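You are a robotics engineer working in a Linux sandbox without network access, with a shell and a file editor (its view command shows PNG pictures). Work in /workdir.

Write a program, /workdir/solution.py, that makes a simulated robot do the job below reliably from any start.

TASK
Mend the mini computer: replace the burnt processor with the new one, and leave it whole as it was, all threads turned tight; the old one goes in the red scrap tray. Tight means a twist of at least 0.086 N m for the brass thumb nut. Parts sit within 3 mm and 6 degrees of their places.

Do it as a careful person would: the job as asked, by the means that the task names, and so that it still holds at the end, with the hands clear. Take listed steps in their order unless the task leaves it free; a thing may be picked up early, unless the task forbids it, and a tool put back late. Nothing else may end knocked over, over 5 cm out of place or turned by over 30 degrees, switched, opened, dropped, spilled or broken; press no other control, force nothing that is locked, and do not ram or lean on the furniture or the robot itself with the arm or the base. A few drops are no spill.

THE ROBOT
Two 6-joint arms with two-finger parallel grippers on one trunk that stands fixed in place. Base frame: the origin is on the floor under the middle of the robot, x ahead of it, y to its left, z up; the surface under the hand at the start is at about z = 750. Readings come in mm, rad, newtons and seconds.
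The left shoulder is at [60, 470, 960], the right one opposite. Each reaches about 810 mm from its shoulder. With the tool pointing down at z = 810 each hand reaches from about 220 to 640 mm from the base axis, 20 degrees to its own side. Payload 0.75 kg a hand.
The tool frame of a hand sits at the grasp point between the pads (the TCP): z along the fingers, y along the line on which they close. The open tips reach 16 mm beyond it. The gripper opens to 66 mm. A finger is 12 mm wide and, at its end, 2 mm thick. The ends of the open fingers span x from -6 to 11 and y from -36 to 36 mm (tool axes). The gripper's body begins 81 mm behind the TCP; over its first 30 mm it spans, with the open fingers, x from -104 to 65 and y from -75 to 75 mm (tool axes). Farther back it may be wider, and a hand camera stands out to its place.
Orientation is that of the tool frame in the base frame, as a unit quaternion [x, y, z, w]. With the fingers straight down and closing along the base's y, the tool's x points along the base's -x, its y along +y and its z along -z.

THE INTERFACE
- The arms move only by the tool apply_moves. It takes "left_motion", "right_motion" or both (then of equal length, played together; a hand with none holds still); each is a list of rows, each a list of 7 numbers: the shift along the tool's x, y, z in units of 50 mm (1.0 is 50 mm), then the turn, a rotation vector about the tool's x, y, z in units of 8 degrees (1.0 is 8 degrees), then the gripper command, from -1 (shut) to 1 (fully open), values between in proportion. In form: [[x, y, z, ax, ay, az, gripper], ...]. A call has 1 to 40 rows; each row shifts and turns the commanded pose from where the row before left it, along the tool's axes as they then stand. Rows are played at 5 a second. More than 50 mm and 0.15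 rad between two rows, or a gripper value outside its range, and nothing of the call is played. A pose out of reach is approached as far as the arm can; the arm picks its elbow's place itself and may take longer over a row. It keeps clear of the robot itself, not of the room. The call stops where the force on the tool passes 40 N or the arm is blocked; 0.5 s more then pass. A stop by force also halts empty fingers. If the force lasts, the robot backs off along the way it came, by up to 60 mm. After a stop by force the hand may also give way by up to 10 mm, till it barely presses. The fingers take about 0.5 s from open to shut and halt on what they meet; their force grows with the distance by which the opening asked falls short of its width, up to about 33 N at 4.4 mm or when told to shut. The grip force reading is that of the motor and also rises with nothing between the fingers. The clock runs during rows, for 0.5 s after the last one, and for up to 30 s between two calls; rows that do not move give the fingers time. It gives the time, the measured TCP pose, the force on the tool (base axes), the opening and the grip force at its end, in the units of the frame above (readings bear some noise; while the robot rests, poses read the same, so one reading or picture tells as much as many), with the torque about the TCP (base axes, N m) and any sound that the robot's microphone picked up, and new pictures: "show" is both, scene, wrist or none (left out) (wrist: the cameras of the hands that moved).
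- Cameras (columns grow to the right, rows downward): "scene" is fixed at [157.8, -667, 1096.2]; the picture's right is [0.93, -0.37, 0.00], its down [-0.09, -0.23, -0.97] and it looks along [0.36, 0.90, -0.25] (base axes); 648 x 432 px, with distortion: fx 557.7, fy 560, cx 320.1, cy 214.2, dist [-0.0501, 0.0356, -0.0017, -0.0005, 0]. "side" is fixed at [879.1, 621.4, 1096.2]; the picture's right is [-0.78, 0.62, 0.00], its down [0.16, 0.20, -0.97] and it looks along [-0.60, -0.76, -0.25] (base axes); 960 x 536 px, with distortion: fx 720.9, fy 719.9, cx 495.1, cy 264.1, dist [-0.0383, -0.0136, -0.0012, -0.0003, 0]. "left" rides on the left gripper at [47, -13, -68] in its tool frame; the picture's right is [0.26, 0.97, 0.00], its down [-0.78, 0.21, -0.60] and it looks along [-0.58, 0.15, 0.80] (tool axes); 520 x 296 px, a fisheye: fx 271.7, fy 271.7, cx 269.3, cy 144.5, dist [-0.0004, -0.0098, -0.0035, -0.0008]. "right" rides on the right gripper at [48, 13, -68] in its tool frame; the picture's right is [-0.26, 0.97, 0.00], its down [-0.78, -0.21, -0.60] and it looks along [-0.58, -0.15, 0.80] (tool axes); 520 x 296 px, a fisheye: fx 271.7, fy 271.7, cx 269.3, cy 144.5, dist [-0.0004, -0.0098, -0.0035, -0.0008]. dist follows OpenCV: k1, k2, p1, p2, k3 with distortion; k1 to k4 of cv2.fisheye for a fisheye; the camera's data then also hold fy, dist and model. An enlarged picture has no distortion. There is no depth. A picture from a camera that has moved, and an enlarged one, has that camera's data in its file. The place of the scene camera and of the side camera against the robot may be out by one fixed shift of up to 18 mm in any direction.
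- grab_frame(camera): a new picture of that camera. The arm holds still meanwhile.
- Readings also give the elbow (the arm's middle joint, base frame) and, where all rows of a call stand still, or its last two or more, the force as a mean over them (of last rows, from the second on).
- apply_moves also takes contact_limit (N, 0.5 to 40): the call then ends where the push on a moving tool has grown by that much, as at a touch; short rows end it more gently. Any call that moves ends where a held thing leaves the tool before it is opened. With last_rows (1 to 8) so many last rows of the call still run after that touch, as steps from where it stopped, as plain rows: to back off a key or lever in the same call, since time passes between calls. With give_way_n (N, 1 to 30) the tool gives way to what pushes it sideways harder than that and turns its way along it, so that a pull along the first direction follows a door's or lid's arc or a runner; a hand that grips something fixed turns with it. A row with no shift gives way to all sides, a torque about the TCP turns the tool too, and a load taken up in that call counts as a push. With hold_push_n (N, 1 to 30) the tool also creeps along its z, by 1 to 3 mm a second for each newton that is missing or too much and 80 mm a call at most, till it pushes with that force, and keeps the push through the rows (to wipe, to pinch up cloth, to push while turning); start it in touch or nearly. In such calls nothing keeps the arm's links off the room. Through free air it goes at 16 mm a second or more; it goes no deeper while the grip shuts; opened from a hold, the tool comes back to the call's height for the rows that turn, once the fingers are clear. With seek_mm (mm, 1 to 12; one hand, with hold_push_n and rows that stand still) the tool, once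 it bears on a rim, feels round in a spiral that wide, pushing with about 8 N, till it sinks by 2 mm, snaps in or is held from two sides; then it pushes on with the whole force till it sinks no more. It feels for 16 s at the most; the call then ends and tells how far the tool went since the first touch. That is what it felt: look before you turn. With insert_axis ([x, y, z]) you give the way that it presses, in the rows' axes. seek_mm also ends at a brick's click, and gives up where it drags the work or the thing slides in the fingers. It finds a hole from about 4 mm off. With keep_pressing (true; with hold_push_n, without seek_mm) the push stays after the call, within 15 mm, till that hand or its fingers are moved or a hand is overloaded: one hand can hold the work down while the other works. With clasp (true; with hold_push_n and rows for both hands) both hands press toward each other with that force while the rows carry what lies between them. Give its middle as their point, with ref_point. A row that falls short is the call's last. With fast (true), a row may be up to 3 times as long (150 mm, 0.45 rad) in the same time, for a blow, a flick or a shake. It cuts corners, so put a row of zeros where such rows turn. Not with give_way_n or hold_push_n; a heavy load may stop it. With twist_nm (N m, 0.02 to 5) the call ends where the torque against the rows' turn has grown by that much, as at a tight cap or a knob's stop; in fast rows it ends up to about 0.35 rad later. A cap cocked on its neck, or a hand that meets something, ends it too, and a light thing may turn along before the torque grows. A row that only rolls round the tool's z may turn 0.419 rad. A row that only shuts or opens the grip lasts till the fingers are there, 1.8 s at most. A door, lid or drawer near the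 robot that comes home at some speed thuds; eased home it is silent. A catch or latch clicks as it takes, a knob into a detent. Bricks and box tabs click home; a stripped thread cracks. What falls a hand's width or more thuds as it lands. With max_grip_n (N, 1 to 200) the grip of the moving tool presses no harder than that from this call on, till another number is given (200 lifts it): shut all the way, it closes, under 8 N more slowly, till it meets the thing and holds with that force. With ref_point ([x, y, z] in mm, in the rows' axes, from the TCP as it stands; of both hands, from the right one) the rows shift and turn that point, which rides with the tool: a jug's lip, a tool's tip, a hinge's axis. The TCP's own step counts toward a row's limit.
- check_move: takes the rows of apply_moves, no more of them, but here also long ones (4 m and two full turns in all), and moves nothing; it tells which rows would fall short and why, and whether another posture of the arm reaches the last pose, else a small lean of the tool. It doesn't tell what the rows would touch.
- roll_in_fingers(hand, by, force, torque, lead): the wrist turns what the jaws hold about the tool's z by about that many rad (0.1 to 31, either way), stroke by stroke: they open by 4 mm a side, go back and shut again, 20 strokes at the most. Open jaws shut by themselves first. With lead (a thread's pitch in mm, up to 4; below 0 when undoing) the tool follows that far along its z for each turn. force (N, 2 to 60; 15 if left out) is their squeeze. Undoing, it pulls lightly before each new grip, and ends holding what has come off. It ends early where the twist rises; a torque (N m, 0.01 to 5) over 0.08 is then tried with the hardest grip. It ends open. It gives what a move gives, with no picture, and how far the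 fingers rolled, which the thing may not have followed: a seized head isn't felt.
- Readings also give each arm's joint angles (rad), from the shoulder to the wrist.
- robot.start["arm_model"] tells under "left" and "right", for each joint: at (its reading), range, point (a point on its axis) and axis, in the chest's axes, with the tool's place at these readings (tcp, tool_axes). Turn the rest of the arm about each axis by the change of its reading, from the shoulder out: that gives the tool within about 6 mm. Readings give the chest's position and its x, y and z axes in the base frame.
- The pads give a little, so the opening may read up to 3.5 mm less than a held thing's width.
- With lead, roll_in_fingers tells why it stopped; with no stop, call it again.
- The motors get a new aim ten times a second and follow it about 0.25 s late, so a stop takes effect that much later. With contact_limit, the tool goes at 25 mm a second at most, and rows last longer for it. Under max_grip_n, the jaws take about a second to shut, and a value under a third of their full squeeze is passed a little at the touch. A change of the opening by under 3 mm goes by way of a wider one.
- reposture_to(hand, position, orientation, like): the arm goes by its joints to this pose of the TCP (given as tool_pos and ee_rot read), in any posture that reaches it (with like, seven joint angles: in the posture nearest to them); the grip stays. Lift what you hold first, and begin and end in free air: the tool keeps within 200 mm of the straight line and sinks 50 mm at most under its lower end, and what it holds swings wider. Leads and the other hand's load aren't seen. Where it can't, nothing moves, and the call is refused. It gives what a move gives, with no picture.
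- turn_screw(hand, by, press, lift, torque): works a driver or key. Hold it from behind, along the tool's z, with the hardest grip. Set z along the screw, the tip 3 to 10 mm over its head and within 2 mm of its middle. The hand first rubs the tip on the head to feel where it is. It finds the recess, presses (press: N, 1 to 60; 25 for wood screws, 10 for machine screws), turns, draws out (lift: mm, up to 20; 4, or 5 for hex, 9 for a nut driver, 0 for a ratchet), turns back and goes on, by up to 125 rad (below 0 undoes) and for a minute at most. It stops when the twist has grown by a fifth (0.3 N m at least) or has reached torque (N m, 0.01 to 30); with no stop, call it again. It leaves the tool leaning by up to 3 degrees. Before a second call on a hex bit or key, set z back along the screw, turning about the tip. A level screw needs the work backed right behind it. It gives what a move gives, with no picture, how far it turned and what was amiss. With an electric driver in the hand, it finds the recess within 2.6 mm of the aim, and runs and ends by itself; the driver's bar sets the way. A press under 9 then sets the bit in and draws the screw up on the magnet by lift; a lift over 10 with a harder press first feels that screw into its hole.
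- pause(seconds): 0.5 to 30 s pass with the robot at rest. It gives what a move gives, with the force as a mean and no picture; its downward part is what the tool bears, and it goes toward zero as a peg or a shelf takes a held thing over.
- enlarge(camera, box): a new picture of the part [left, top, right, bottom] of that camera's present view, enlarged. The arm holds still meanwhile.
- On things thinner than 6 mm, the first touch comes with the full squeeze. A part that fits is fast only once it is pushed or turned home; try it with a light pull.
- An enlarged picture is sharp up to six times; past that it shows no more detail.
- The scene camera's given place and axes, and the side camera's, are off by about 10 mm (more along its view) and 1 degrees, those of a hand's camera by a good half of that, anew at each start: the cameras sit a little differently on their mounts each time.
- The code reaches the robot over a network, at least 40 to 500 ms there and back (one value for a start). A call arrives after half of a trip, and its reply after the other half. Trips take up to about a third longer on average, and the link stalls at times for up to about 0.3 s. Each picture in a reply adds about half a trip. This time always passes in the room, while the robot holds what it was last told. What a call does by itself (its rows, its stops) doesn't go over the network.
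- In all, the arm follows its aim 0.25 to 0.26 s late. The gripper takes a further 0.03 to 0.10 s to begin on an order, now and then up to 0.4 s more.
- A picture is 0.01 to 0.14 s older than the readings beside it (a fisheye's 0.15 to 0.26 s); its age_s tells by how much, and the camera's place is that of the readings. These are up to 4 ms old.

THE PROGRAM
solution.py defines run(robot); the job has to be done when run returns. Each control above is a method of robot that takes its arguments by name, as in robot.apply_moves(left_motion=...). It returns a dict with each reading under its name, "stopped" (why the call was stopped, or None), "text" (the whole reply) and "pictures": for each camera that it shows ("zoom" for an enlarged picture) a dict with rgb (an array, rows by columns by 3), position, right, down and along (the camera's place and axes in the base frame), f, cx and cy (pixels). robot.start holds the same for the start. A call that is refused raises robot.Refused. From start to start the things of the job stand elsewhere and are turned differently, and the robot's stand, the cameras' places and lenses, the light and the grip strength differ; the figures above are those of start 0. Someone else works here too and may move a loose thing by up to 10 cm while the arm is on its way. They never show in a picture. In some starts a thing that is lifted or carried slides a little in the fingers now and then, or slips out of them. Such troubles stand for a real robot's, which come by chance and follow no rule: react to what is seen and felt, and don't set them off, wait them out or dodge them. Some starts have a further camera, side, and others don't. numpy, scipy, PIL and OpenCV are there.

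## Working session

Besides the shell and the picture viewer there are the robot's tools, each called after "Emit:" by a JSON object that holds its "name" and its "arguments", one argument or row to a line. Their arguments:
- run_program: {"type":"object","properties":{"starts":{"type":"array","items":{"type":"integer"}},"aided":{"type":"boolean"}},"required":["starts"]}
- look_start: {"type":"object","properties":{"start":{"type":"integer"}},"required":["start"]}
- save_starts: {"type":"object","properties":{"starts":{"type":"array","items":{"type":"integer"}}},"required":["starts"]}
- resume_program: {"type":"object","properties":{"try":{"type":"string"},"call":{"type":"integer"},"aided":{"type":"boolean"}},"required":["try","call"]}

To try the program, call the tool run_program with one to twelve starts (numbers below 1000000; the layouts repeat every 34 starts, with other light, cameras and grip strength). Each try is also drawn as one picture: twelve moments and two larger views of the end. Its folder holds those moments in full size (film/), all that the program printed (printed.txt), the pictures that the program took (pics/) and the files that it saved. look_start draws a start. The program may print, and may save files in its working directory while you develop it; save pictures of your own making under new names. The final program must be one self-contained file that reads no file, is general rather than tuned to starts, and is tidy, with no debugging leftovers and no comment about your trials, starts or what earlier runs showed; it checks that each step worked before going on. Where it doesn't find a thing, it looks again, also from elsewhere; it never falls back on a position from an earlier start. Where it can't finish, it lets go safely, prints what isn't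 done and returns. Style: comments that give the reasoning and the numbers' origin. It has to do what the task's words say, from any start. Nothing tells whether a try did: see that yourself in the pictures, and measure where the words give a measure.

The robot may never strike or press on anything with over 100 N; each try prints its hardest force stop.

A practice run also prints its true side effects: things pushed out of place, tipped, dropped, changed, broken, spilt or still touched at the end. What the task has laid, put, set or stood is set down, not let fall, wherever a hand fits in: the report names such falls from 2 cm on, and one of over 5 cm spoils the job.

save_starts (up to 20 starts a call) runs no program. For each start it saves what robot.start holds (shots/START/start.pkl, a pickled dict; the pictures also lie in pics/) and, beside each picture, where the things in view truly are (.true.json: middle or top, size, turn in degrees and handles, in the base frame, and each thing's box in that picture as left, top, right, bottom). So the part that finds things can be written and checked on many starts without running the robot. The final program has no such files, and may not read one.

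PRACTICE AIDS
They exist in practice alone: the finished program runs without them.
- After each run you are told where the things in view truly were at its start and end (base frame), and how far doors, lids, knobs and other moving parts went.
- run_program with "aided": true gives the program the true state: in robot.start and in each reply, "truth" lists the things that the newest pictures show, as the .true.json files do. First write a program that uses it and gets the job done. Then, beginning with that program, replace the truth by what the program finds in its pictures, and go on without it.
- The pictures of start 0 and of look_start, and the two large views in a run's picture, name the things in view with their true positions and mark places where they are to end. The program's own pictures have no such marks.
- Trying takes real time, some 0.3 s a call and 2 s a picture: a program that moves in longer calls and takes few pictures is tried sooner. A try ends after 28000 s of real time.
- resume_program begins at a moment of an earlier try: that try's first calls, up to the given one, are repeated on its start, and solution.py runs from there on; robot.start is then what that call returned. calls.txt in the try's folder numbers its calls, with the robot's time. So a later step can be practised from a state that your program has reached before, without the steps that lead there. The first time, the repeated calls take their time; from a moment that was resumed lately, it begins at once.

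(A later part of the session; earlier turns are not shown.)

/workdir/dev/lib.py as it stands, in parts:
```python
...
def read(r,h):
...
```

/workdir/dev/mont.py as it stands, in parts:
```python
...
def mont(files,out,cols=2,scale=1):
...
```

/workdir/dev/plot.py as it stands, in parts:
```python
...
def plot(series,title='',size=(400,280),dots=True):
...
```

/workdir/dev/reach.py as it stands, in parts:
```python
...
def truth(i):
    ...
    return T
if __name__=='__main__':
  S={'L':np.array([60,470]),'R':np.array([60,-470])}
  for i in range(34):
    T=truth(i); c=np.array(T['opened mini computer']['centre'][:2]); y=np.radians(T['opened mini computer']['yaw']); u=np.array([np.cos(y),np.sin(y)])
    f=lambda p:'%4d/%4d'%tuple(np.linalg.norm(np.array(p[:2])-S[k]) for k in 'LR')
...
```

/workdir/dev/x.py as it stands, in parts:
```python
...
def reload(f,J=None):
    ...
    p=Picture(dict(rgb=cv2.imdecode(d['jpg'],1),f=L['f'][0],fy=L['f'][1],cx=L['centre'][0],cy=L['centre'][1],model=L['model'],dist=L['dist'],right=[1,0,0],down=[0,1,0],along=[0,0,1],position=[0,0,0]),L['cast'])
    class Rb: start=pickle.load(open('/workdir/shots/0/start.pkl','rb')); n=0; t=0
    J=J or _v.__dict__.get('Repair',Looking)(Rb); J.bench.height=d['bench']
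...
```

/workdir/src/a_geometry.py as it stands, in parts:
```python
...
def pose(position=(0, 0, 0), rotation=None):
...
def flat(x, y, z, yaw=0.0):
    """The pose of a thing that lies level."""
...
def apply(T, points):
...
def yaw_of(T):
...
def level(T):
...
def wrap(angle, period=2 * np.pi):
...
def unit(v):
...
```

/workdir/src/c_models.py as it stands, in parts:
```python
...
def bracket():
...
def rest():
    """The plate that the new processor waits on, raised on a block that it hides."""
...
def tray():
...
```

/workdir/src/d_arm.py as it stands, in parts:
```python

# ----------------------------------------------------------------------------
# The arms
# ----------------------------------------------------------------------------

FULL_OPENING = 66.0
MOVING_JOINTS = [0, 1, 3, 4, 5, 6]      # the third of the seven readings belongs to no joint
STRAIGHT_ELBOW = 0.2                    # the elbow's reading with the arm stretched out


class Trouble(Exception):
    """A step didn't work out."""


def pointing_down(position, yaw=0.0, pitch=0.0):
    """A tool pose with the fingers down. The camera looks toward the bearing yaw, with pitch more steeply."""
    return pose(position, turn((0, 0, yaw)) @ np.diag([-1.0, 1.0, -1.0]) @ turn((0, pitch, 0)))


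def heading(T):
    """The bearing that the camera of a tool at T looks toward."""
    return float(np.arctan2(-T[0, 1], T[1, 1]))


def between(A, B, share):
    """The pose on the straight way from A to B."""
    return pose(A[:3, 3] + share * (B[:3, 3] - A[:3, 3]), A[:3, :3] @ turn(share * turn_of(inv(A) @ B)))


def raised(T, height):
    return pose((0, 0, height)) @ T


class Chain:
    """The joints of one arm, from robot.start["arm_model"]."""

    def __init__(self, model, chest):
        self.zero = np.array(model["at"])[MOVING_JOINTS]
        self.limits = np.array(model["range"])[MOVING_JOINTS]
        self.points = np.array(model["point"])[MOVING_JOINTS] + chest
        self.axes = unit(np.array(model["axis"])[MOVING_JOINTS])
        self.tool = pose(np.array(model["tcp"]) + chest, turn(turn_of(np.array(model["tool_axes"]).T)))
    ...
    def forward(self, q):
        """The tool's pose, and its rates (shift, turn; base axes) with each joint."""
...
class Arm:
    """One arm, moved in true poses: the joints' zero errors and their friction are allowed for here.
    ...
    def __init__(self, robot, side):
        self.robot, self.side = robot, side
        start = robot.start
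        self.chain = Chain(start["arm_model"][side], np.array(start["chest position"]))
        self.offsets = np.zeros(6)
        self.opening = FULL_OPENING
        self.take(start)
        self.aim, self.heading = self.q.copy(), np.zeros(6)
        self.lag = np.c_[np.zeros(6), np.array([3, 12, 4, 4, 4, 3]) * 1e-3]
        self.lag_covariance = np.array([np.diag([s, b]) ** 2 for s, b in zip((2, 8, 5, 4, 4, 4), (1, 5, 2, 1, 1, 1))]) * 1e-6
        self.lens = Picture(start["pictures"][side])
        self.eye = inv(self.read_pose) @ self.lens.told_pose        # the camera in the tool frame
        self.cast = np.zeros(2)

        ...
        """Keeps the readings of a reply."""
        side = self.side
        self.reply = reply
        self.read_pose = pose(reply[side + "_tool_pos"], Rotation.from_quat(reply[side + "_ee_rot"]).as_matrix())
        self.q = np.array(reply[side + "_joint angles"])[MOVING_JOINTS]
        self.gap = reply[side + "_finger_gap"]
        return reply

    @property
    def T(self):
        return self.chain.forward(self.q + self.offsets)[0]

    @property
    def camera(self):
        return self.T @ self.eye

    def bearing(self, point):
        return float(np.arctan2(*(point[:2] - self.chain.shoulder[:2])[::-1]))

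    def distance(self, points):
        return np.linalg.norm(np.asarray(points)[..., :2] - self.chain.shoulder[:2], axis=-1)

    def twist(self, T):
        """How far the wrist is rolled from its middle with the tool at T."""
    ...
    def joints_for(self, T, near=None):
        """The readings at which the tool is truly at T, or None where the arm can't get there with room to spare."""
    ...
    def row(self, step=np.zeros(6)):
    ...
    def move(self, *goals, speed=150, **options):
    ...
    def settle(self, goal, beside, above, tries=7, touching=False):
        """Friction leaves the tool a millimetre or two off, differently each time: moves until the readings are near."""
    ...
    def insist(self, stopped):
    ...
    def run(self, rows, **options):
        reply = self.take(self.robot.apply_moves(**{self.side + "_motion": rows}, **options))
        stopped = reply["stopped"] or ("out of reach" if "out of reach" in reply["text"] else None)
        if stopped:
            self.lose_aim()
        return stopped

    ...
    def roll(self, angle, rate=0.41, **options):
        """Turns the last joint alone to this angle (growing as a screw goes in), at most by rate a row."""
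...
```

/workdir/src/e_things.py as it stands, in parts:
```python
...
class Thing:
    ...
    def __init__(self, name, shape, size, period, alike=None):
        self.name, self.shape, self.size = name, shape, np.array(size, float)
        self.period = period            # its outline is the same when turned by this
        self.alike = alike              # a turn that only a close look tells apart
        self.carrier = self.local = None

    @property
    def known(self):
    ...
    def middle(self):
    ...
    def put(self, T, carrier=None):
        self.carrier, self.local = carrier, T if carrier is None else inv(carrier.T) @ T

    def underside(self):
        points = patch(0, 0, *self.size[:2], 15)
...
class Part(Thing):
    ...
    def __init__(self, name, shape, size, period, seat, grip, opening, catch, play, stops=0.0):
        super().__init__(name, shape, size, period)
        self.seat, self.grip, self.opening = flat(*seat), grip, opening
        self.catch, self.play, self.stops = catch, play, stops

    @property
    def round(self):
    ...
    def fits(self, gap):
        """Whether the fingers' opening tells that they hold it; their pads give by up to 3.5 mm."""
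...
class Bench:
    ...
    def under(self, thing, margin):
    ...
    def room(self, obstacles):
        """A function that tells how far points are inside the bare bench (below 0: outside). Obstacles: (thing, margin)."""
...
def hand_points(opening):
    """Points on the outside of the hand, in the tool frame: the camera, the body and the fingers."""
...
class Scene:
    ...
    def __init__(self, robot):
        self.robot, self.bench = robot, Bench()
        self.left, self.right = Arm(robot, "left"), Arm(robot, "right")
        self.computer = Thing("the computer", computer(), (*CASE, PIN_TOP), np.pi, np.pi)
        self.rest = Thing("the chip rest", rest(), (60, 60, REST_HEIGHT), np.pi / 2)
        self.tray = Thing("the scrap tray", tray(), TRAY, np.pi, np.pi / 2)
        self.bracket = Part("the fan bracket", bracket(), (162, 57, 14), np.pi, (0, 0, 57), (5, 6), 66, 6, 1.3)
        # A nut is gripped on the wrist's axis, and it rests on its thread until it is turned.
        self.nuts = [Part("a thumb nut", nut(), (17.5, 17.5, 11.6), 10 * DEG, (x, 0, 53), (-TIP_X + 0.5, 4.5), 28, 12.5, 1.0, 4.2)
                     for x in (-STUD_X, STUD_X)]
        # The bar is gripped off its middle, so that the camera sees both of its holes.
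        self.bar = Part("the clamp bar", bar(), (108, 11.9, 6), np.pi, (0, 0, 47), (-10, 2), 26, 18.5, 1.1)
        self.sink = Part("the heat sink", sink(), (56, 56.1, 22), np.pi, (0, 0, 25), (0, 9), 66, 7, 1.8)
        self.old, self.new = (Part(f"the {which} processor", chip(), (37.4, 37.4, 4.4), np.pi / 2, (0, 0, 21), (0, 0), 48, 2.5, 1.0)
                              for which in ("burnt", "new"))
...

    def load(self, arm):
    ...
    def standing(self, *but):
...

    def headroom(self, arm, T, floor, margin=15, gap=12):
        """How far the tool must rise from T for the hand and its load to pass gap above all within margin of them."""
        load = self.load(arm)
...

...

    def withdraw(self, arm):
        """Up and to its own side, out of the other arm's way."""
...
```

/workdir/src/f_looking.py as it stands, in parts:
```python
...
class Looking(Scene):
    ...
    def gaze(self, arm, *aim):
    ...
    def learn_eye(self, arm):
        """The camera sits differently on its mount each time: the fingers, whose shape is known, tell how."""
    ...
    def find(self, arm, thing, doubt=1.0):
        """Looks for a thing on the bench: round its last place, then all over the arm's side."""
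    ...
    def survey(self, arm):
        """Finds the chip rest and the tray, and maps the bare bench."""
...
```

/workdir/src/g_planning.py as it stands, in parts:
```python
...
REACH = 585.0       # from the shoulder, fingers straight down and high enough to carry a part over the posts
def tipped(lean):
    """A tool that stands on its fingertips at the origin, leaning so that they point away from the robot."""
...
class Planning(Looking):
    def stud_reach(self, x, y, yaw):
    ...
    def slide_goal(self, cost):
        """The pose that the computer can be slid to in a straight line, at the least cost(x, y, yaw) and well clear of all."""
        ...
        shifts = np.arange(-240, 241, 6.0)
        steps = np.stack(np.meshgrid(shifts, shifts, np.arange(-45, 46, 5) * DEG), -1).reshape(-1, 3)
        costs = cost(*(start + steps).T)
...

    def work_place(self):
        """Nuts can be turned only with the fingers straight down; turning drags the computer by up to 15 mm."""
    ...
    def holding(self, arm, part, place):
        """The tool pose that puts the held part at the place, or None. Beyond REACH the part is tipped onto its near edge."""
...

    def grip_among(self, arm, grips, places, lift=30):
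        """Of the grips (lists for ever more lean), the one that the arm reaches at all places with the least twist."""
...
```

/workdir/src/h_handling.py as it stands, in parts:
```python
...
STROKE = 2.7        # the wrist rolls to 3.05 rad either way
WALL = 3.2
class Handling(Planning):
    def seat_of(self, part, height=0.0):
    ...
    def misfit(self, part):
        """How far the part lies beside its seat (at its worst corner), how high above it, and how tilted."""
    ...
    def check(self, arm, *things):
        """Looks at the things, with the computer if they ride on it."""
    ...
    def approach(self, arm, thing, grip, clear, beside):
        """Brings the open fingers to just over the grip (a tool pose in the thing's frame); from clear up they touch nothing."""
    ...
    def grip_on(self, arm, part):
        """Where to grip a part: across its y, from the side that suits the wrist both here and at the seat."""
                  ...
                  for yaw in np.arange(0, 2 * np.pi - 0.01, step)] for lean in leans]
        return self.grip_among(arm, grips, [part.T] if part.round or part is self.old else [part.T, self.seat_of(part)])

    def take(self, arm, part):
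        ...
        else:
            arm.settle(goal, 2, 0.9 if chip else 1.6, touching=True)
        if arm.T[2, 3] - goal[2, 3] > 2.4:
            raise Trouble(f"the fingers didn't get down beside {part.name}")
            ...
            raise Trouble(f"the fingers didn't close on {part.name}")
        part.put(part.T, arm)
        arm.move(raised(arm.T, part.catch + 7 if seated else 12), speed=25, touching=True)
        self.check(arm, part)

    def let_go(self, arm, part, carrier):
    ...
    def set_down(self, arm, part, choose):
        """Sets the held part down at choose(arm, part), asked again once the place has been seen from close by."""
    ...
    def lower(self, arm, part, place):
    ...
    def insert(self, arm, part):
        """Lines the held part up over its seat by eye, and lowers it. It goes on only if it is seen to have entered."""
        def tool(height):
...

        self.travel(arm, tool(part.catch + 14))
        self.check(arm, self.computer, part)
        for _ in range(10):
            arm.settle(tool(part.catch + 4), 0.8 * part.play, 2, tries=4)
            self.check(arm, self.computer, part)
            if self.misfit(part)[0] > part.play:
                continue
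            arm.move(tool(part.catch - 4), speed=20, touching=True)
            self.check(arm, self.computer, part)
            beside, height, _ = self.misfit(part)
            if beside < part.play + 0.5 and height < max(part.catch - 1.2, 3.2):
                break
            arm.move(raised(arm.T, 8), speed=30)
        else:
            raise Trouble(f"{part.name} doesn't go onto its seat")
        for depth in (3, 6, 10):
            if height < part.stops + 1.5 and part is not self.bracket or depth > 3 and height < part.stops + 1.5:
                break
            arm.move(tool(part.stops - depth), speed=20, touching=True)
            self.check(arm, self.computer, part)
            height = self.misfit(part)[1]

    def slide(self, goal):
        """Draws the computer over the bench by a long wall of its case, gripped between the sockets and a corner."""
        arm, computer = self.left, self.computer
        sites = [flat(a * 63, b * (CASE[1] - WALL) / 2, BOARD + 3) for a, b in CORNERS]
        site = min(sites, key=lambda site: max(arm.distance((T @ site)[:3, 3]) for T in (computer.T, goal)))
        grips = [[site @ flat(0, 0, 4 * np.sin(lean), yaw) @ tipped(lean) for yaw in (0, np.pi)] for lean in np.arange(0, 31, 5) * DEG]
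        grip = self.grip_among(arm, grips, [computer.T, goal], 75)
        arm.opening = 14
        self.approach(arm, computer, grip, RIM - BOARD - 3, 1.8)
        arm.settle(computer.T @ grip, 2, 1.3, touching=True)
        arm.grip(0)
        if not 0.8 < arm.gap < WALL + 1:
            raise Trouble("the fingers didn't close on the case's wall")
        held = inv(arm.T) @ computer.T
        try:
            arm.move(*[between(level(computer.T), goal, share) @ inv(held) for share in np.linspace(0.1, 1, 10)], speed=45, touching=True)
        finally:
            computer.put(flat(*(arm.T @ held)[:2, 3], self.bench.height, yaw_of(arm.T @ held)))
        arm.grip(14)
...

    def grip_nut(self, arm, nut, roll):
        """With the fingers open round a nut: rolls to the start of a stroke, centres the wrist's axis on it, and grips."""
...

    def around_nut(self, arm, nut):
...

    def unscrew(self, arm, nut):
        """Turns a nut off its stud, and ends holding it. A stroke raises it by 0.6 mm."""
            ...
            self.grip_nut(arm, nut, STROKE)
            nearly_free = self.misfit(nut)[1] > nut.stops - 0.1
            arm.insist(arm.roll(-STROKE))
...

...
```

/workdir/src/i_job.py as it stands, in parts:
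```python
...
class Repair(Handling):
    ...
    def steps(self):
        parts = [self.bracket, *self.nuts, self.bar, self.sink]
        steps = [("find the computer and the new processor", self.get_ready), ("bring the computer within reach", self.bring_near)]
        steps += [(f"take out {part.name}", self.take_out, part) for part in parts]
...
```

```bash
cd /workdir; cat > /tmp/t.py <<'E'
import sys; sys.path.insert(0,'/workdir/dev')
from v import *
from plot import plot
ims=[]
for s in (3,4,31):
    D=pickle.load(open(f'runs/028_start{s}/D.pkl','rb'))
    L=[d for d in D if d['tag']=='loosen']; T=[d for d in D if d['tag']=='tighten']
    rel=lambda d:-wrap((d['nut']-d['comp'])*DEG)
    ims.append(plot([([d['q']+2.7 for d in E],[d['m0'] for d in E]) for E in(L,T)],'torque vs q %d'%s,(430,300)))
    ims.append(plot([([d['q']+2.7 for d in E],[(d['aim']-d['q'])*10.4 for d in E]) for E in(L,T)],'10.4*(aim-q)',(430,300)))
    ims.append(plot([([d['q']+2.7 for d in E if d['nut'] is not None],[wrap(rel(d)-d['q']-2.7+2)-2 for d in E if d['nut'] is not None]) for E in(L,T)],'nut angle - q',(430,300)))
    print(s,[(d['tag'],round(d['q'],2),d['snd']) for d in D if d['snd']])
    for d in D:
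        if d['tag'].startswith('stop'): print('  ',d['tag'],'q %.2f'%d['q'],'m0',d['m0'],'m',d['m'],'nut %.2f'%rel(d),'comp',d['comp'],d['t'])
mont(ims,'/tmp/m.png',3,1)
E
python /tmp/t.py; grep -h "##.*roll_in" runs/028*/log.txt | cut -c1-420
```

```text
3 []
   stop 0.09 q 0.85 m0 -0.04 m 0.01 nut 0.30 comp -148.0 250.9
   stop 0.12 q 0.81 m0 -0.06 m -0.03 nut 0.30 comp -148.0 272.5
   stop 0.15 q 1.65 m0 -0.01 m -0.01 nut 1.06 comp -148.0 298.0
   stop 0.20 q 1.04 m0 -0.05 m -0.05 nut 1.12 comp -148.0 316.9
   stop 0.30 q 1.44 m0 -0.02 m -0.05 nut 1.34 comp -148.0 337.6
4 []
   stop 0.09 q 0.78 m0 0.02 m 0.0 nut 0.23 comp -76.0 228.7
   stop 0.12 q 0.88 m0 -0.03 m -0.03 nut 0.31 comp -76.0 248.3
   stop 0.15 q 1.17 m0 -0.01 m -0.02 nut 0.59 comp -76.0 266.6
   stop 0.20 q 0.98 m0 -0.03 m -0.01 nut 1.03 comp -76.0 286.5
   stop 0.30 q 2.94 m0 0.01 m -0.03 nut 1.57 comp -79.0 312.6
31 []
   stop 0.09 q 0.22 m0 -0.02 m -0.02 nut 0.10 comp -85.0 219.0
   stop 0.12 q 0.22 m0 -0.06 m -0.04 nut 0.10 comp -85.0 233.8
   stop 0.15 q 0.52 m0 -0.01 m -0.03 nut 0.40 comp -85.0 249.9
   stop 0.20 q 0.51 m0 -0.06 m -0.07 nut 1.01 comp -85.0 267.1
   stop 0.30 q 1.93 m0 -0.01 m 0.03 nut 1.52 comp -87.0 292.8
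## 193 roll_in_fingers {'hand': 'left', 'by': 4, 'force': 30, 'torque': 0.09, 'lead': 0.7} ['fingers rolled: 0.262', 'strokes: 2', 'stopped: the twist at the wrist rose to the torque asked for']
## 203 roll_in_fingers {'hand': 'left', 'by': 4, 'force': 30, 'torque': 0.12, 'lead': 0.7} ['fingers rolled: 0.367', 'strokes: 2', 'stopped: the twist at the wrist rose to the torque asked for']
## 213 roll_in_fingers {'hand': 'left', 'by': 4, 'force': 30, 'torque': 0.15, 'lead': 0.7} ['fingers rolled: 0.977', 'strokes: 2', 'stopped: the twist at the wrist rose to the torque asked for']
## 220 roll_in_fingers {'hand': 'left', 'by': 4, 'force': 30, 'torque': 0.2, 'lead': 0.7} ['fingers rolled: 0.332', 'strokes: 2', 'stopped: the twist at the wrist rose to the torque asked for']
## 227 roll_in_fingers {'hand': 'left', 'by': 4, 'force': 30, 'torque': 0.3, 'lead': 0.7} ['fingers rolled: 1.012', 'strokes: 2', 'stopped: the twist at the wrist rose to the torque asked for']
## 182 roll_in_fingers {'hand': 'left', 'by': 4, 'force': 30, 'torque': 0.09, 'lead': 0.7} ['fingers rolled: 0.209', 'strokes: 2', 'stopped: the twist at the wrist rose to the torque asked for']
## 188 roll_in_fingers {'hand': 'left', 'by': 4, 'force': 30, 'torque': 0.12, 'lead': 0.7} ['fingers rolled: 0.209', 'strokes: 2', 'stopped: the twist at the wrist rose to the torque asked for']
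## 194 roll_in_fingers {'hand': 'left', 'by': 4, 'force': 30, 'torque': 0.15, 'lead': 0.7} ['fingers rolled: 0.506', 'strokes: 2', 'stopped: the twist at the wrist rose to the torque asked for']
## 201 roll_in_fingers {'hand': 'left', 'by': 4, 'force': 30, 'torque': 0.2, 'lead': 0.7} ['fingers rolled: 0.506', 'strokes: 2', 'stopped: the twist at the wrist rose to the torque asked for']
## 211 roll_in_fingers {'hand': 'left', 'by': 4, 'force': 30, 'torque': 0.3, 'lead': 0.7} ['fingers rolled: 1.518', 'strokes: 2', 'stopped: the twist at the wrist rose to the torque asked for']
## 182 roll_in_fingers {'hand': 'left', 'by': 4, 'force': 30, 'torque': 0.09, 'lead': 0.7} ['fingers rolled: 0.0', 'strokes: 2', 'stopped: the twist at the wrist rose to the torque asked for']
## 191 roll_in_fingers {'hand': 'left', 'by': 4, 'force': 30, 'torque': 0.12, 'lead': 0.7} ['fingers rolled: 0.105', 'strokes: 2', 'stopped: the twist at the wrist rose to the torque asked for']
## 198 roll_in_fingers {'hand': 'left', 'by': 4, 'force': 30, 'torque': 0.15, 'lead': 0.7} ['fingers rolled: 0.506', 'strokes: 2', 'stopped: the twist at the wrist rose to the torque asked for']
## 206 roll_in_fingers {'hand': 'left', 'by': 4, 'force': 30, 'torque': 0.2, 'lead': 0.7} ['fingers rolled: 0.541', 'strokes: 2', 'stopped: the twist at the wrist rose to the torque asked for']
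## 212 roll_in_fingers {'hand': 'left', 'by': 4, 'force': 30, 'torque': 0.3, 'lead': 0.7} ['fingers rolled: 1.815', 'strokes: 2', 'stopped: the grip shut on nothing']
```

View /tmp/m.png

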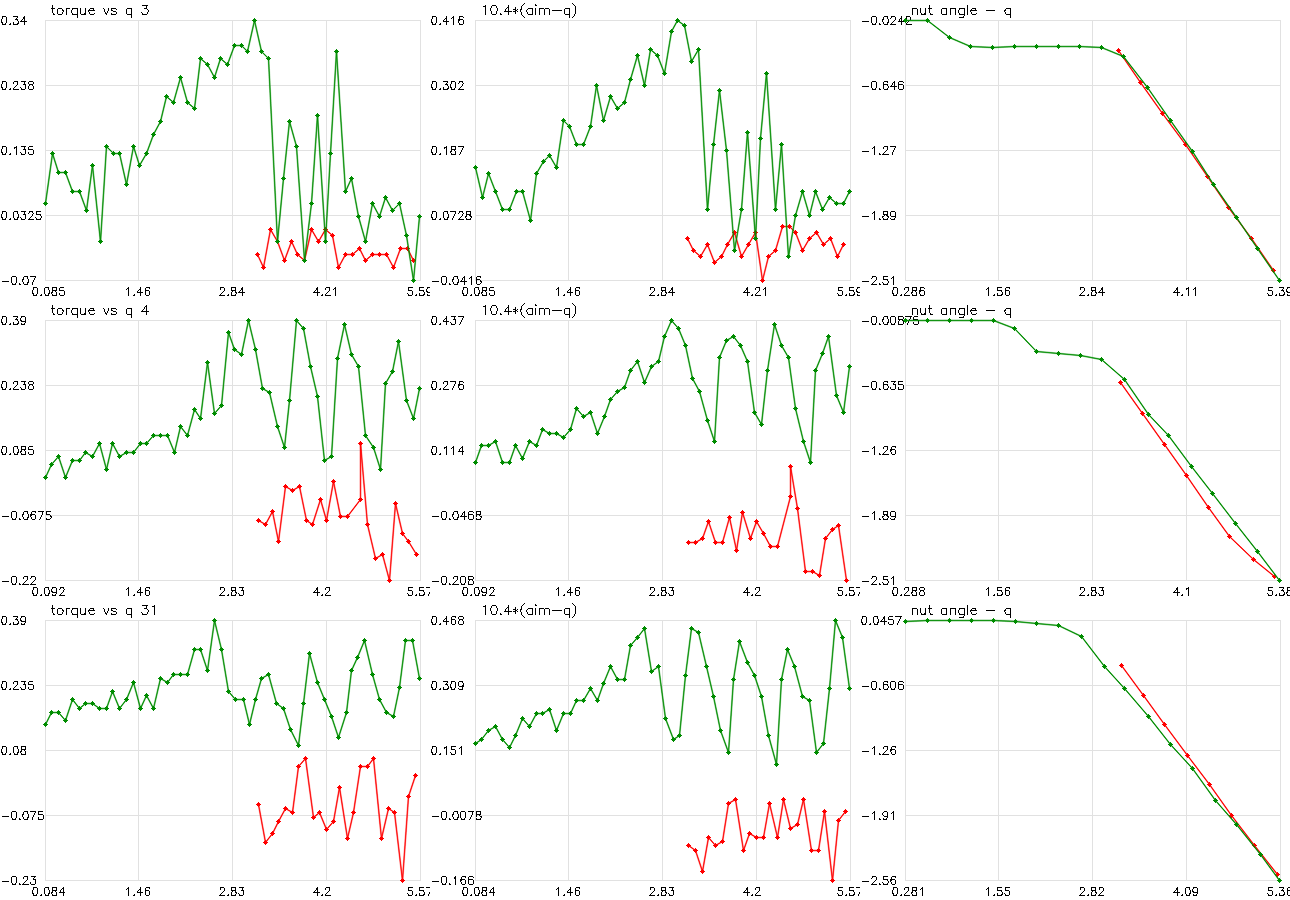

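```bash
cd /workdir; grep -h "##" runs/024_start0/log.txt | cut -c1-100; python - <<'E'
import sys; sys.path.insert(0,'/workdir/dev')
from reach import truth
import numpy as np
for i in (0,3,4,31,11):
    T=truth(i); print(i,[(k[:14],v['centre'],v.get('size'),v.get('yaw')) for k,v in T.items() if any(n in k for n in('cloth','laptop bottom','kitchen scale','tray','dish')) and 'tare' not in k])
E
```

```text
  ## 60 apply_moves {} ['heard: pop']
  ## 452 apply_moves {'twist_nm': 0.06} ['stopped in row 14 (left hand): the torque grew by the amou
  ## 516 apply_moves {'twist_nm': 0.06} ['stopped in row 8 (left hand): the torque grew by the amoun
  ## 539 apply_moves {} ['heard: snap']
0 [('red scrap tray', [515.0, -160.0, 761.0], [100.0, 85.0, 22.0], -90.0), ('microfibre clo', [713.0, 138.0, 753.0], None, None)]
3 [('red scrap tray', [465.0, -160.0, 761.0], [100.0, 85.0, 22.0], -90.0), ('kitchen scale', [720.0, -135.0, 759.0], [170.0, 220.0, 18.0], -90.0)]
4 [('red scrap tray', [415.0, -60.0, 761.0], [100.0, 85.0, 22.0], -90.0), ('microfibre clo', [613.0, 238.0, 753.0], None, None), ('kitchen scale', [670.0, -35.0, 759.0], [170.0, 220.0, 18.0], -90.0), ('laptop bottom ', [610.0, 543.0, 752.0], [309.0, 217.0, 4.0], -95.0)]
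31 [('red scrap tray', [433.0, 13.0, 761.0], [100.0, 85.0, 22.0], 40.0)]
11 [('microfibre clo', [713.0, 88.0, 753.0], None, None), ('red scrap tray', [515.0, -210.0, 761.0], [100.0, 85.0, 22.0], -90.0)]
```

```bash
cd /workdir; python - <<'E'
def sub(p,old,new,count=1):
    s=open(p).read(); assert old in s,(p,old); open(p,'w').write(s.replace(old,new,count))
def between(p,a,b,new):
    s=open(p).read(); i=s.index(a); j=s.index(b,i) if b else len(s); open(p,'w').write(s[:i]+new+s[j:])

p='src/d_arm.py'
sub(p,'''        self.opening = FULL_OPENING
        self.take(start)''','''        self.opening = FULL_OPENING
        self.clicks = 0         # how often a catch has been heard to take
        self.take(start)''')
sub(p,'''        stopped = reply["stopped"] or''','''        self.clicks += any("heard" in line and ("snap" in line or "click" in line) for line in reply["text"].splitlines())
        stopped = reply["stopped"] or''')
sub(p,'''    @property
    def rolled(self):
        return self.chain.roll_sense * self.q[5]''','''    @property
    def rolled(self):
        return self.chain.roll_sense * self.q[5]

    @property
    def resistance(self):
        """The torque (N m) that acts against the wrist as it turns a screw in."""
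        return -float(self.read_pose[:3, 2] @ self.reply[self.side + "_torque"])''')

p='src/e_things.py'
sub(p,'''        self.carrier = self.local = None
''','''        self.carrier = self.local = None
        self.doubt = 0.0                # how far from there it may have been moved
''')
sub(p,'''        self.carrier, self.local = carrier, T if carrier is None else inv(carrier.T) @ T
''','''        self.carrier, self.local = carrier, T if carrier is None else inv(carrier.T) @ T
        self.doubt = 0.0
''')
between(p,'    def headroom(','    def withdraw(','''    def headroom(self, arm, T, floor, margin=15, gap=12, but=()):
        """How far the tool must rise from T for the hand and its load to pass gap above all within margin of them."""
        load = self.load(arm)
        points = hand_points(load.opening if load else arm.opening)
        if load:
            points = np.vstack([points, apply(load.local, load.underside())])
        points = apply(T, points)
        rise = self.bench.height + floor - points[:, 2].min()
        for thing in self.standing(*but):
            local = apply(inv(level(thing.T)), points)
            # The computer is high only along its middle.
            for size in ((*CASE, 32), (162, 57, PIN_TOP)) if thing is self.computer else (thing.size,):
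                over = np.all(np.abs(local[:, :2]) < np.array(size[:2]) / 2 + margin + thing.doubt, 1)
                if over.any():
                    rise = max(rise, size[2] + gap - local[over, 2].min())
        return rise

    def travel(self, arm, goal, speed=190):
        """Up, over and down to the goal, swinging round the shoulder. A load is carried low, so that it can't fall far."""
        end = arm.joints_for(goal)
        if end is None:
            raise Trouble(f"the {arm.side} arm can't reach {goal[:3, 3].round()}")
        start, distance = arm.T, np.linalg.norm(goal[:2, 3] - arm.T[:2, 3])
        count = int(max(distance / 15, np.abs(end - arm.q).max() / 0.1)) + 2
        poses = [arm.chain.forward(q + arm.offsets)[0] for q in np.linspace(arm.q, end, count)]
        for T, share in zip(poses, np.linspace(0, 1, count)):
            T[2, 3] = min(start[2, 3] + share * (goal[2, 3] - start[2, 3]), T[2, 3])
            floor = 22 if self.load(arm) else min(40 + 0.7 * distance * min(share, 1 - share), PIN_TOP + 15)
            T[2, 3] += max(0, self.headroom(arm, T, floor))
        heights = np.array([T[2, 3] for T in poses])
        apart = np.abs(np.arange(count) - np.arange(count)[:, None]) * max(distance / count, 5)
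        for T, height in zip(poses, (heights - 0.7 * apart).max(1)):
            T[2, 3] = height
            inward = 8 * unit(arm.chain.shoulder[:2] - T[:2, 3])
            while arm.distance(T[:3, 3]) > 450 and arm.joints_for(raised(T, 3)) is None:
                T[:2, 3] += inward      # higher up the arm doesn't reach as far
        arm.move(*poses, goal, speed=speed)

''')

p='src/g_planning.py'
sub(p,'np.arange(-45, 46, 5) * DEG','np.arange(-90, 91, 6) * DEG')
between(p,'    def grip_among(',None,'''    def grip_among(self, arm, thing, grips, places, lift=30):
        """Of the grips (lists for ever more lean), the one with the least twist that has reach and room at all places."""
        def works(grip):
            return (all(arm.joints_for(raised(T @ grip, height)) is not None for T in places for height in (0, lift))
                    and self.headroom(arm, thing.T @ grip, -99, 1, 1, but=(thing, thing.carrier, self.rest)) <= 0)

        for choice in grips:
            good = list(filter(works, choice))
            if good:
                return min(good, key=lambda grip: max(abs(arm.twist(T @ grip)) for T in places))
        return None
''')

p='src/h_handling.py'
sub(p,'''        return self.grip_among(arm, grips, [part.T] if part.round or part is self.old else [part.T, self.seat_of(part)])
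''','''        grip = self.grip_among(arm, part, grips, [part.T] if part.round or part is self.old else [part.T, self.seat_of(part)])
        if grip is None:
            raise Trouble(f"the {arm.side} hand can't get at {part.name}")
        return grip
''')
sub(p,'''            arm.settle(goal, 2, 0.9 if chip else 1.6, touching=True)
        if arm.T[2, 3] - goal[2, 3] > 2.4:''','''            arm.settle(raised(goal, -0.3), 2, 1.1 if chip else 1.8, touching=True)
        if arm.T[2, 3] - goal[2, 3] > 2.6:''')
sub(p,'''        part.put(part.T, arm)
        arm.move(raised(arm.T, part.catch + 7 if seated else 12), speed=25, touching=True)
''','''        part.put(part.T, arm)
        part.fast = False
        arm.move(raised(arm.T, part.catch + 7 if seated else 12), speed=25, touching=True)
''')
between(p,'        self.travel(arm, tool(part.catch + 14))','    def grip_nut(','''        self.travel(arm, tool(part.catch + 14))
        self.check(arm, self.computer, part)
        clicks = arm.clicks
        for _ in range(12):
            arm.settle(tool(part.catch + 4), 0.8 * part.play, 2)
            self.check(arm, self.computer, part)
            if self.misfit(part)[0] > part.play:
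                continue
            arm.move(tool(part.catch - 4), speed=20, touching=True)
            self.check(arm, self.computer, part)
            beside, height, _ = self.misfit(part)
            if beside < part.play + 0.5 and height < max(part.catch - 1.2, 1.5):
                break
            arm.move(raised(arm.T, 8), speed=30)
        else:
            raise Trouble(f"{part.name} doesn't go onto its seat")
        # The bracket is fast only once it has been pressed home, which is heard.
        for depth in (3, 6, 10, 14, None):
            if self.misfit(part)[1] < part.stops + 1.3 and (part is not self.bracket or arm.clicks > clicks):
                part.fast = not part.round
                return
            if depth is None:
                raise Trouble(f"{part.name} doesn't go all the way down")
            arm.move(tool(part.stops - depth), speed=20, touching=True)
            self.check(arm, self.computer, part)

    def wall_grip(self, arm, goal):
        """A grip on a long wall of the case, between the sockets and a corner, and how far toward the goal it serves."""
        start = level(self.computer.T)
        sites = [flat(a * 63, b * (CASE[1] - WALL) / 2, BOARD + 3) for a, b in CORNERS]
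        grips = [[site @ flat(0, 0, 4 * np.sin(lean), yaw) @ tipped(lean) for site in sites for yaw in (0, np.pi)]
                 for lean in np.arange(0, 31, 5) * DEG]
        for share in (1, 0.7, 0.4):
            way = [between(start, goal, part) for part in np.linspace(0, share, 4)]
            near = [[grip for grip in choice if max(abs(arm.twist(T @ grip)) for T in way) < 2.2] for choice in grips]
            grip = self.grip_among(arm, self.computer, near, way, 75)
            if grip is not None:
                return grip, way[-1]
        raise Trouble("the computer is out of reach")

    def slide(self, goal):
        """Draws the computer over the bench by its wall."""
        arm, computer = self.left, self.computer
        arm.opening = 14
        grip, goal = self.wall_grip(arm, goal)
        self.approach(arm, computer, grip, RIM - BOARD - 3, 1.8)
        arm.settle(computer.T @ grip, 2, 1.5, touching=True)
        arm.grip(0)
        if not 0.8 < arm.gap < WALL + 1:
            raise Trouble("the fingers didn't close on the case's wall")
        held = inv(arm.T) @ computer.T
        way = [between(level(computer.T), goal, share) for share in np.linspace(0.1, 1, 10)]
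        way[-1][:3, 3] += 4 * unit(way[-1][:3, 3] - way[-2][:3, 3])     # its drag holds the arm back by about this
        try:
            arm.move(*[T @ inv(held) for T in way], speed=45, touching=True)
        finally:
            computer.put(flat(*(arm.T @ held)[:2, 3], self.bench.height, yaw_of(arm.T @ held)))
        arm.grip(14)
        arm.move(raised(arm.T, 40), speed=60)
        self.check(arm, computer)

''')
between(p,'    def unscrew(',None,'''    def comes_off(self, arm, nut):
        """Tries the gripped nut with a short lift. If the thread still holds it, the hand goes down again."""
        low = arm.T
        nut.put(nut.T, arm)
        try:
            arm.move(raised(low, 6), speed=20, touching=True)
            if self.see(arm, self.computer, nut) and self.misfit(nut)[1] > nut.stops + 2:
                return True
            arm.move(low, speed=20, touching=True)
        except Trouble:
            pass
        nut.put(self.seat_of(nut, nut.stops), self.computer)
        return False

    def unscrew(self, arm, nut):
        """Turns a nut off its stud, and ends holding it. A stroke raises it by 0.6 mm."""
        self.around_nut(arm, nut)
        for _ in range(14):
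            self.grip_nut(arm, nut, STROKE)
            nearly_free = self.misfit(nut)[1] > nut.stops - 0.5
            arm.insist(arm.roll(-STROKE))
            if nearly_free and self.comes_off(arm, nut):
                return arm.move(raised(arm.T, nut.catch), speed=25, touching=True)
            arm.grip(nut.opening)
        raise Trouble("the thumb nut doesn't come off")

    def tighten(self, arm, nut):
        """With the fingers open round a nut on its stud: runs it down in quick strokes, and ends in slow steps.

        The wrist's own friction adds up to 0.13 N m to the reading, so three readings over 0.22 mean more than the
        0.086 asked for. The fingers slip at about 0.3 N m, which does the thread no harm.
        """
        snug, firm, enough = False, 0, 0.22
        for _ in range(16):
            self.grip_nut(arm, nut, -STROKE)
            seated = self.misfit(nut)[1] < 2.3
            if snug and seated and firm == 0:
                enough = max(enough - 0.02, 0.17)       # a weak grip slips sooner
            snug = (snug or bool(arm.roll(STROKE, twist_nm=0.12))) and seated
            while snug and firm < 3 and arm.rolled < STROKE:
                arm.insist(arm.roll(arm.rolled + 0.22, 0.11))
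                firm += arm.resistance > enough
            arm.grip(nut.opening)
            if firm == 3:
                arm.move(raised(arm.T, 22), speed=50)
                nut.fast = True
                return self.check(arm, nut)
        raise Trouble("the thumb nut doesn't get tight")
''')
sub('src/e_things.py','''        self.catch, self.play, self.stops = catch, play, stops
''','''        self.catch, self.play, self.stops = catch, play, stops
        self.fast = False       # whether it has been put in and pressed or turned home
''')
sub(p,'''            nearly_free = self''','''            nut.fast = False
            nearly_free = self''')

open('src/i_job.py','w').write('''

# ----------------------------------------------------------------------------
# The job
# ----------------------------------------------------------------------------

class Repair(Handling):
    """Each step goes by where the things are, so it can be begun again after a mishap."""

    def __init__(self, robot):
        super().__init__(robot)
        self.arm = self.left    # the one at work; the other keeps out of its way
        self.ready = set()      # the arms whose errors have been measured
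        self.home = None        # where the computer stood
        self.corner = None      # the corner of the socket that the yellow triangle belongs in

    def steps(self):
        parts = [self.bracket, *self.nuts, self.bar, self.sink]
        steps = [("find the computer and the new processor", self.get_ready), ("bring the computer within reach", self.bring_near)]
        steps += [(f"take out {part.name}", self.take_out, part) for part in parts]
        steps += [("note how the processor lies", self.note_corner, self.old), (f"take out {self.old.name}", self.take_out, self.old)]
        steps += [(f"put in {part.name}", self.put_in, part) for part in (self.new, *parts[::-1])]
        return steps + [("slide the computer back", self.slide_back), (f"put {self.old.name} in the tray", self.scrap, self.old)]

    def get_ready(self):
        for arm in (self.right, self.left):
            self.learn_eye(arm)
        self.withdraw(self.right)
        self.find(self.left, self.computer, 3)
        self.calibrate(self.left, 3)
        self.survey(self.left)
        self.ready.add(self.left)
        self.home = self.computer.T

    def switch_to(self, arm):
        """Clears the other arm out of the way, and measures this one's errors if that is still to do."""
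        if arm is not self.arm:
            self.withdraw(self.arm)
            self.arm = arm
        if arm not in self.ready:
            self.calibrate(arm, 3, anchored=True)
            self.ready.add(arm)

    def within_reach(self, margin):
        return self.stud_reach(*self.computer.T[:2, 3], yaw_of(self.computer.T)) < REACH - margin

    def bring_near(self):
        """Slides the computer to where the left hand can turn both nuts."""
        start = self.computer.T
        for margin in (5, 0, -3, -5):
            if self.within_reach(margin):
                break
            self.slide(self.work_place())
        if np.linalg.norm(self.computer.T[:2, 3] - start[:2, 3]) > 60:
            self.calibrate(self.left, 0.7)      # the arm's errors change with its posture
        if not self.within_reach(-8):
            raise Trouble("the computer can't be brought within reach")

    def astray(self, x, y, yaw):
        """How far the computer would be from where it stood, 1 degree counting as 2 mm."""
        return np.hypot(x - self.home[0, 3], y - self.home[1, 3]) + 2 * np.abs(wrap(yaw - yaw_of(self.home))) / DEG

    def slide_back(self):
        for near in (25, 30, 35, 45):
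            if self.astray(*self.computer.T[:2, 3], yaw_of(self.computer.T)) < near:
                return
            self.slide(self.slide_goal(lambda *place: 3 * self.astray(*place)))
        raise Trouble("the computer isn't back in its place")

    def take_out(self, part):
        if part.carrier is self.computer:
            self.unscrew(self.arm, part) if part.round else self.take(self.arm, part)
        if part.carrier is self.arm:
            self.set_down(self.arm, part, self.parking)

    def read_corner(self, part):
        """Looks at a processor from straight above, where its yellow triangle shows whichever way it lies."""
        self.arm.opening = FULL_OPENING
        for distance, swing in ((150, 0), (170, 0.6), (170, -0.6)):
            self.gaze(self.arm, part.middle, distance, swing, 10 * DEG)
            view = self.view(self.arm)
            if part.carrier is self.computer:
                self.spot(view, self.computer)
            if self.spot(view, part):
                corner = self.marked_corner(view, part)
                if corner is not None:
                    return corner
        raise Trouble(f"the mark on {part.name} isn't seen")

    def note_corner(self, part):
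        self.corner = self.read_corner(part)

    def align_axes(self, part):
        """Turns the new processor's frame so that its seat is the one with the triangle where the old one's was."""
        part.local = part.local @ flat(0, 0, 0, (self.read_corner(part) - self.corner) * np.pi / 2)

    def sits(self, part):
        if part.carrier is not self.computer:
            return False
        beside, height, tilt = self.misfit(part)
        return beside < 2.4 and height < part.stops + 1.6 and tilt < 4 * DEG

    def put_in(self, part):
        arm = self.arm
        if part is self.new and part.carrier is not arm:
            self.align_axes(part)
        if part.round and self.sits(part):
            if not part.fast:
                self.around_nut(arm, part)
                self.tighten(arm, part)
        elif not (self.sits(part) and (part.fast or part is not self.bracket)):
            if part.carrier is not arm:
                self.take(arm, part)
            self.insert(arm, part)
            if part.round:
                part.put(part.T, self.computer)
                arm.grip(part.opening)
                self.tighten(arm, part)
            else:
                self.let_go(arm, part, self.computer)
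            if part is self.new:
                self.align_axes(part)
        if not self.sits(part):
            raise Trouble(f"{part.name} doesn't sit in its place")

    def in_tray(self, part):
        return part.carrier is None and np.all(np.abs(apply(inv(self.tray.T), part.middle) - (0, 0, 6)) < (32, 25, 7))

    def scrap(self, part):
        """Puts the burnt processor in the tray. Where no arm reaches both, it changes hands by way of the bench."""
        if not self.tray.known:
            self.switch_to(self.right)
            self.find(self.right, self.tray)
        if self.in_tray(part):
            return
        arm, other = sorted((self.left, self.right), key=lambda arm: max(arm.distance(self.tray.middle), REACH + 30))
        if part.carrier is other or (part.carrier is None and not self.can_take(arm, part)):
            self.switch_to(other)
            if part.carrier is not other:
                self.take(other, part)
            self.set_down(other, part, self.hand_over)
        self.switch_to(arm)
        if part.carrier is not arm:
            self.take(arm, part)
        self.gaze(arm, self.tray.middle, 200)
        self.check(arm, part, self.tray)
        place = flat(*self.tray.T[:2, 3], self.bench.height + TRAY_FLOOR, arm.bearing(self.tray.middle) - heading(inv(part.local)))
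        self.travel(arm, raised(self.holding(arm, part, place), 32))
        self.check(arm, part, self.tray)
        self.lower(arm, part, pose(self.tray.T[:3, 3] - place[:3, 3] + (0, 0, TRAY_FLOOR)) @ place)
        if not self.in_tray(part):
            raise Trouble(f"{part.name} isn't in the tray")

    def can_take(self, arm, part):
        arm.opening = part.opening
        try:
            self.grip_on(arm, part)
        except Trouble:
            return False
        return arm.distance(part.middle) < REACH + 95

    def free_fingers(self, arm):
        """Opens the fingers, unless they still hold their load."""
        load = self.load(arm)
        arm.run([arm.row()])
        if load and not (arm.opening == 0 and load.fits(arm.gap)):
            load.put(load.T)
            load.doubt = 30
        if arm.opening == 0 and not self.load(arm):
            arm.grip(arm.gap + 8)

    def refind(self, arm, thing):
        """Looks at where a thing should be, and seeks it if it isn't there."""
        for swing in (0, 0.6):
            self.gaze(arm, thing.middle, 150 + thing.size[0] / 2, swing)
            view = self.view(arm)
            if thing.carrier is self.computer:
                self.spot(view, self.computer, [thing])
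            if self.spot(view, thing):
                return
        thing.put(flat(*thing.T[:2, 3], self.bench.height, yaw_of(thing.T)))
        thing.doubt = 110       # someone may have moved it by 10 cm
        self.find(arm, thing)

    def recover(self, part=None):
        """After a mishap: finds out anew where the computer and the part are."""
        arm = self.arm
        self.free_fingers(arm)
        if arm not in self.ready:
            return
        if self.load(arm):
            self.set_down(arm, self.load(arm), self.parking)
        before = self.computer.T
        self.refind(arm, self.computer)
        if self.astray(*before[:2, 3], yaw_of(before)) < 30 and np.linalg.norm((self.computer.T - before)[:2, 3]) > 25:
            self.home = self.computer.T     # where someone else has put it, it may stay
        if part:
            self.refind(arm, part)
        if part is self.old and self.bracket.fast:
            if self.tray.known:
                self.refind(arm, self.tray)
        elif part:
            self.bring_near()

    def attempt(self, step, *parts):
        for tries in range(7):
            try:
                if tries:
                    self.recover(*parts)
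                return step(*parts)
            except (Trouble, self.robot.Refused) as trouble:
                print(f"Setback: {trouble}.")
        raise Trouble("it failed seven times")
''')
E
cat > dev/dry.py <<'E'
"""offline dry run of the planning with an ideal robot and no pictures"""
import sys; sys.path.insert(0,'/workdir/dev')
from v import *
import v as V, time, traceback
from reach import truth
class Rb:
    start=pickle.load(open('/workdir/shots/0/start.pkl','rb')); Refused=KeyError
def follow(a,path,**k):
    a.q=a.aim=path[-1].copy(); a.far=max(getattr(a,'far',0),a.distance(a.T[:3,3])); return None
Arm.follow=follow; Arm.run=lambda a,*x,**k:None
Arm.bear_down=lambda a,g:(a.move(g),0)[1]
class Dry(Repair):
    def see(s,*a): return True
    def view(s,*a): return None
    def spot(s,*a): return True
    def behind(s,*a): return None
    def calibrate(s,arm,*a,**k):
        for d,sw,p in ((290,0,0),(230,50,10),(230,-55,-12),(180,0,-15),(170,-10,12)): s.gaze(arm,s.computer.middle,d,sw*DEG,p*DEG)
    def marked_corner(s,*a): return 0
    def unscrew(s,arm,nut): s.around_nut(arm,nut); nut.put(nut.T,arm); arm.opening=0; arm.move(raised(arm.T,24))
    def tighten(s,arm,nut): nut.put(s.seat_of(nut),s.computer); arm.move(raised(arm.T,22)); nut.fast=True
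    def take(s,arm,part): arm.gap=part.size[1]-.5; super().take(arm,part)
    def insert(s,arm,part):
        m=arm.move
        def mv(*a,**k): m(*a,**k); arm.clicks+=1
        arm.move=mv; super().insert(arm,part); del arm.move
        part.put(s.seat_of(part,part.stops) if not part.round else part.T,arm)
    def slide(s,goal):
        s.left.gap=3; a=s.computer.T; super().slide(goal); b=s.computer.T
        s.notes.append('slide %d/%d'%(np.linalg.norm((b-a)[:2,3]),wrap(yaw_of(b)-yaw_of(a))/DEG))
    def hand_over(s,*a):
        p=super().hand_over(*a); s.notes.append('over %d %d'%(s.left.distance(p[:3,3]),s.right.distance(p[:3,3]))); return p
def build(i,rng=None):
    T=truth(i); J=Dry(Rb); J.notes=[]; b=J.bench; b.note=lambda *a,**k:None
    def at(n,z=750): return flat(*T[n]['centre'][:2],z,T[n]['yaw']*DEG)
    J.computer.put(at('opened mini computer')); J.rest.put(at('chip rest')); J.new.put(at('new processor',762)); J.tray.put(at('red scrap tray'))
    cx,cy=(713,188) if i==31 else (T['red scrap tray']['centre'][0]+198,T['red scrap tray']['centre'][1]+298)
    if 'microfibre cloth' in T: cx,cy=T['microfibre cloth']['centre'][:2]
    edge=cx-378; w=(b.x>edge)&(b.y>cy-560)&(b.y<cy+640)
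    w&=~((b.x>cx-103)&(abs(b.y-cy)<155)); w&=~((b.x>cx-120)&(abs(b.y-cy-305)<160)); w&=~((b.x>cx-55)&(abs(b.y-cy+273)<88)); w&=b.x<cx
    b.wood=w.astype(np.float32); b.beyond=b.x<edge
    if rng is not None:
        t=[J.computer,J.rest,J.tray][rng.integers(3)]
        for _ in range(200):
            a=rng.uniform(0,7); P=pose(np.r_[np.cos(a),np.sin(a),0]*rng.uniform(50,100))@t.T
            if b.room([(o,10) for o in J.standing(t,J.new)])(apply(P,t.underside())).min()>4: t.put(P); break
        J.new.put(raised(J.rest.T,12)); J.notes.append('moved '+t.name[4:])
    J.ready={J.left}; J.home=J.computer.T; J.withdraw(J.right)
    return J
def go(i,rng=None,show=False):
    J=build(i,rng); t=time.time(); res='ok'
    try:
        for k,(name,step,*a) in enumerate(J.steps()):
            if k: step(*a)
            if k==1: J.notes.append('studs %d'%J.stud_reach(*J.computer.T[:2,3],yaw_of(J.computer.T))[0])
            if k==8: J.snap=picture(J)
    except Exception as e: res='FAIL %s: %s'%(name,e if isinstance(e,Trouble) else traceback.format_exc()); J.snap=picture(J)
    print(i,res,J.notes,'%.0fs'%(time.time()-t),flush=True); return J
def picture(J):
    b=J.bench; im=np.repeat((b.wood*200).astype(np.uint8)[...,None],3,2)
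    for t in J.standing(): im[b.under(t,0),:2]=(255,0)
    return np.ascontiguousarray(im[::-1,::-1])
if __name__=='__main__':
    seed=int(sys.argv[1]); I=[int(x) for x in sys.argv[2:]] or range(34)
    ims=[go(i,np.random.default_rng(seed*100+i) if seed else None).snap for i in I]
    mont(ims,'/tmp/m.png',4,1)
E
python dev/dry.py 0 0 3 19
```

```text
0 ok ['slide 73/0', 'studs 553', 'slide 79/0', 'over 613 512'] 6s
3 ok ['studs 569'] 5s
19 FAIL put in the new processor: the left hand can't get at the new processor ['slide 146/-65', 'studs 577'] 4s
```

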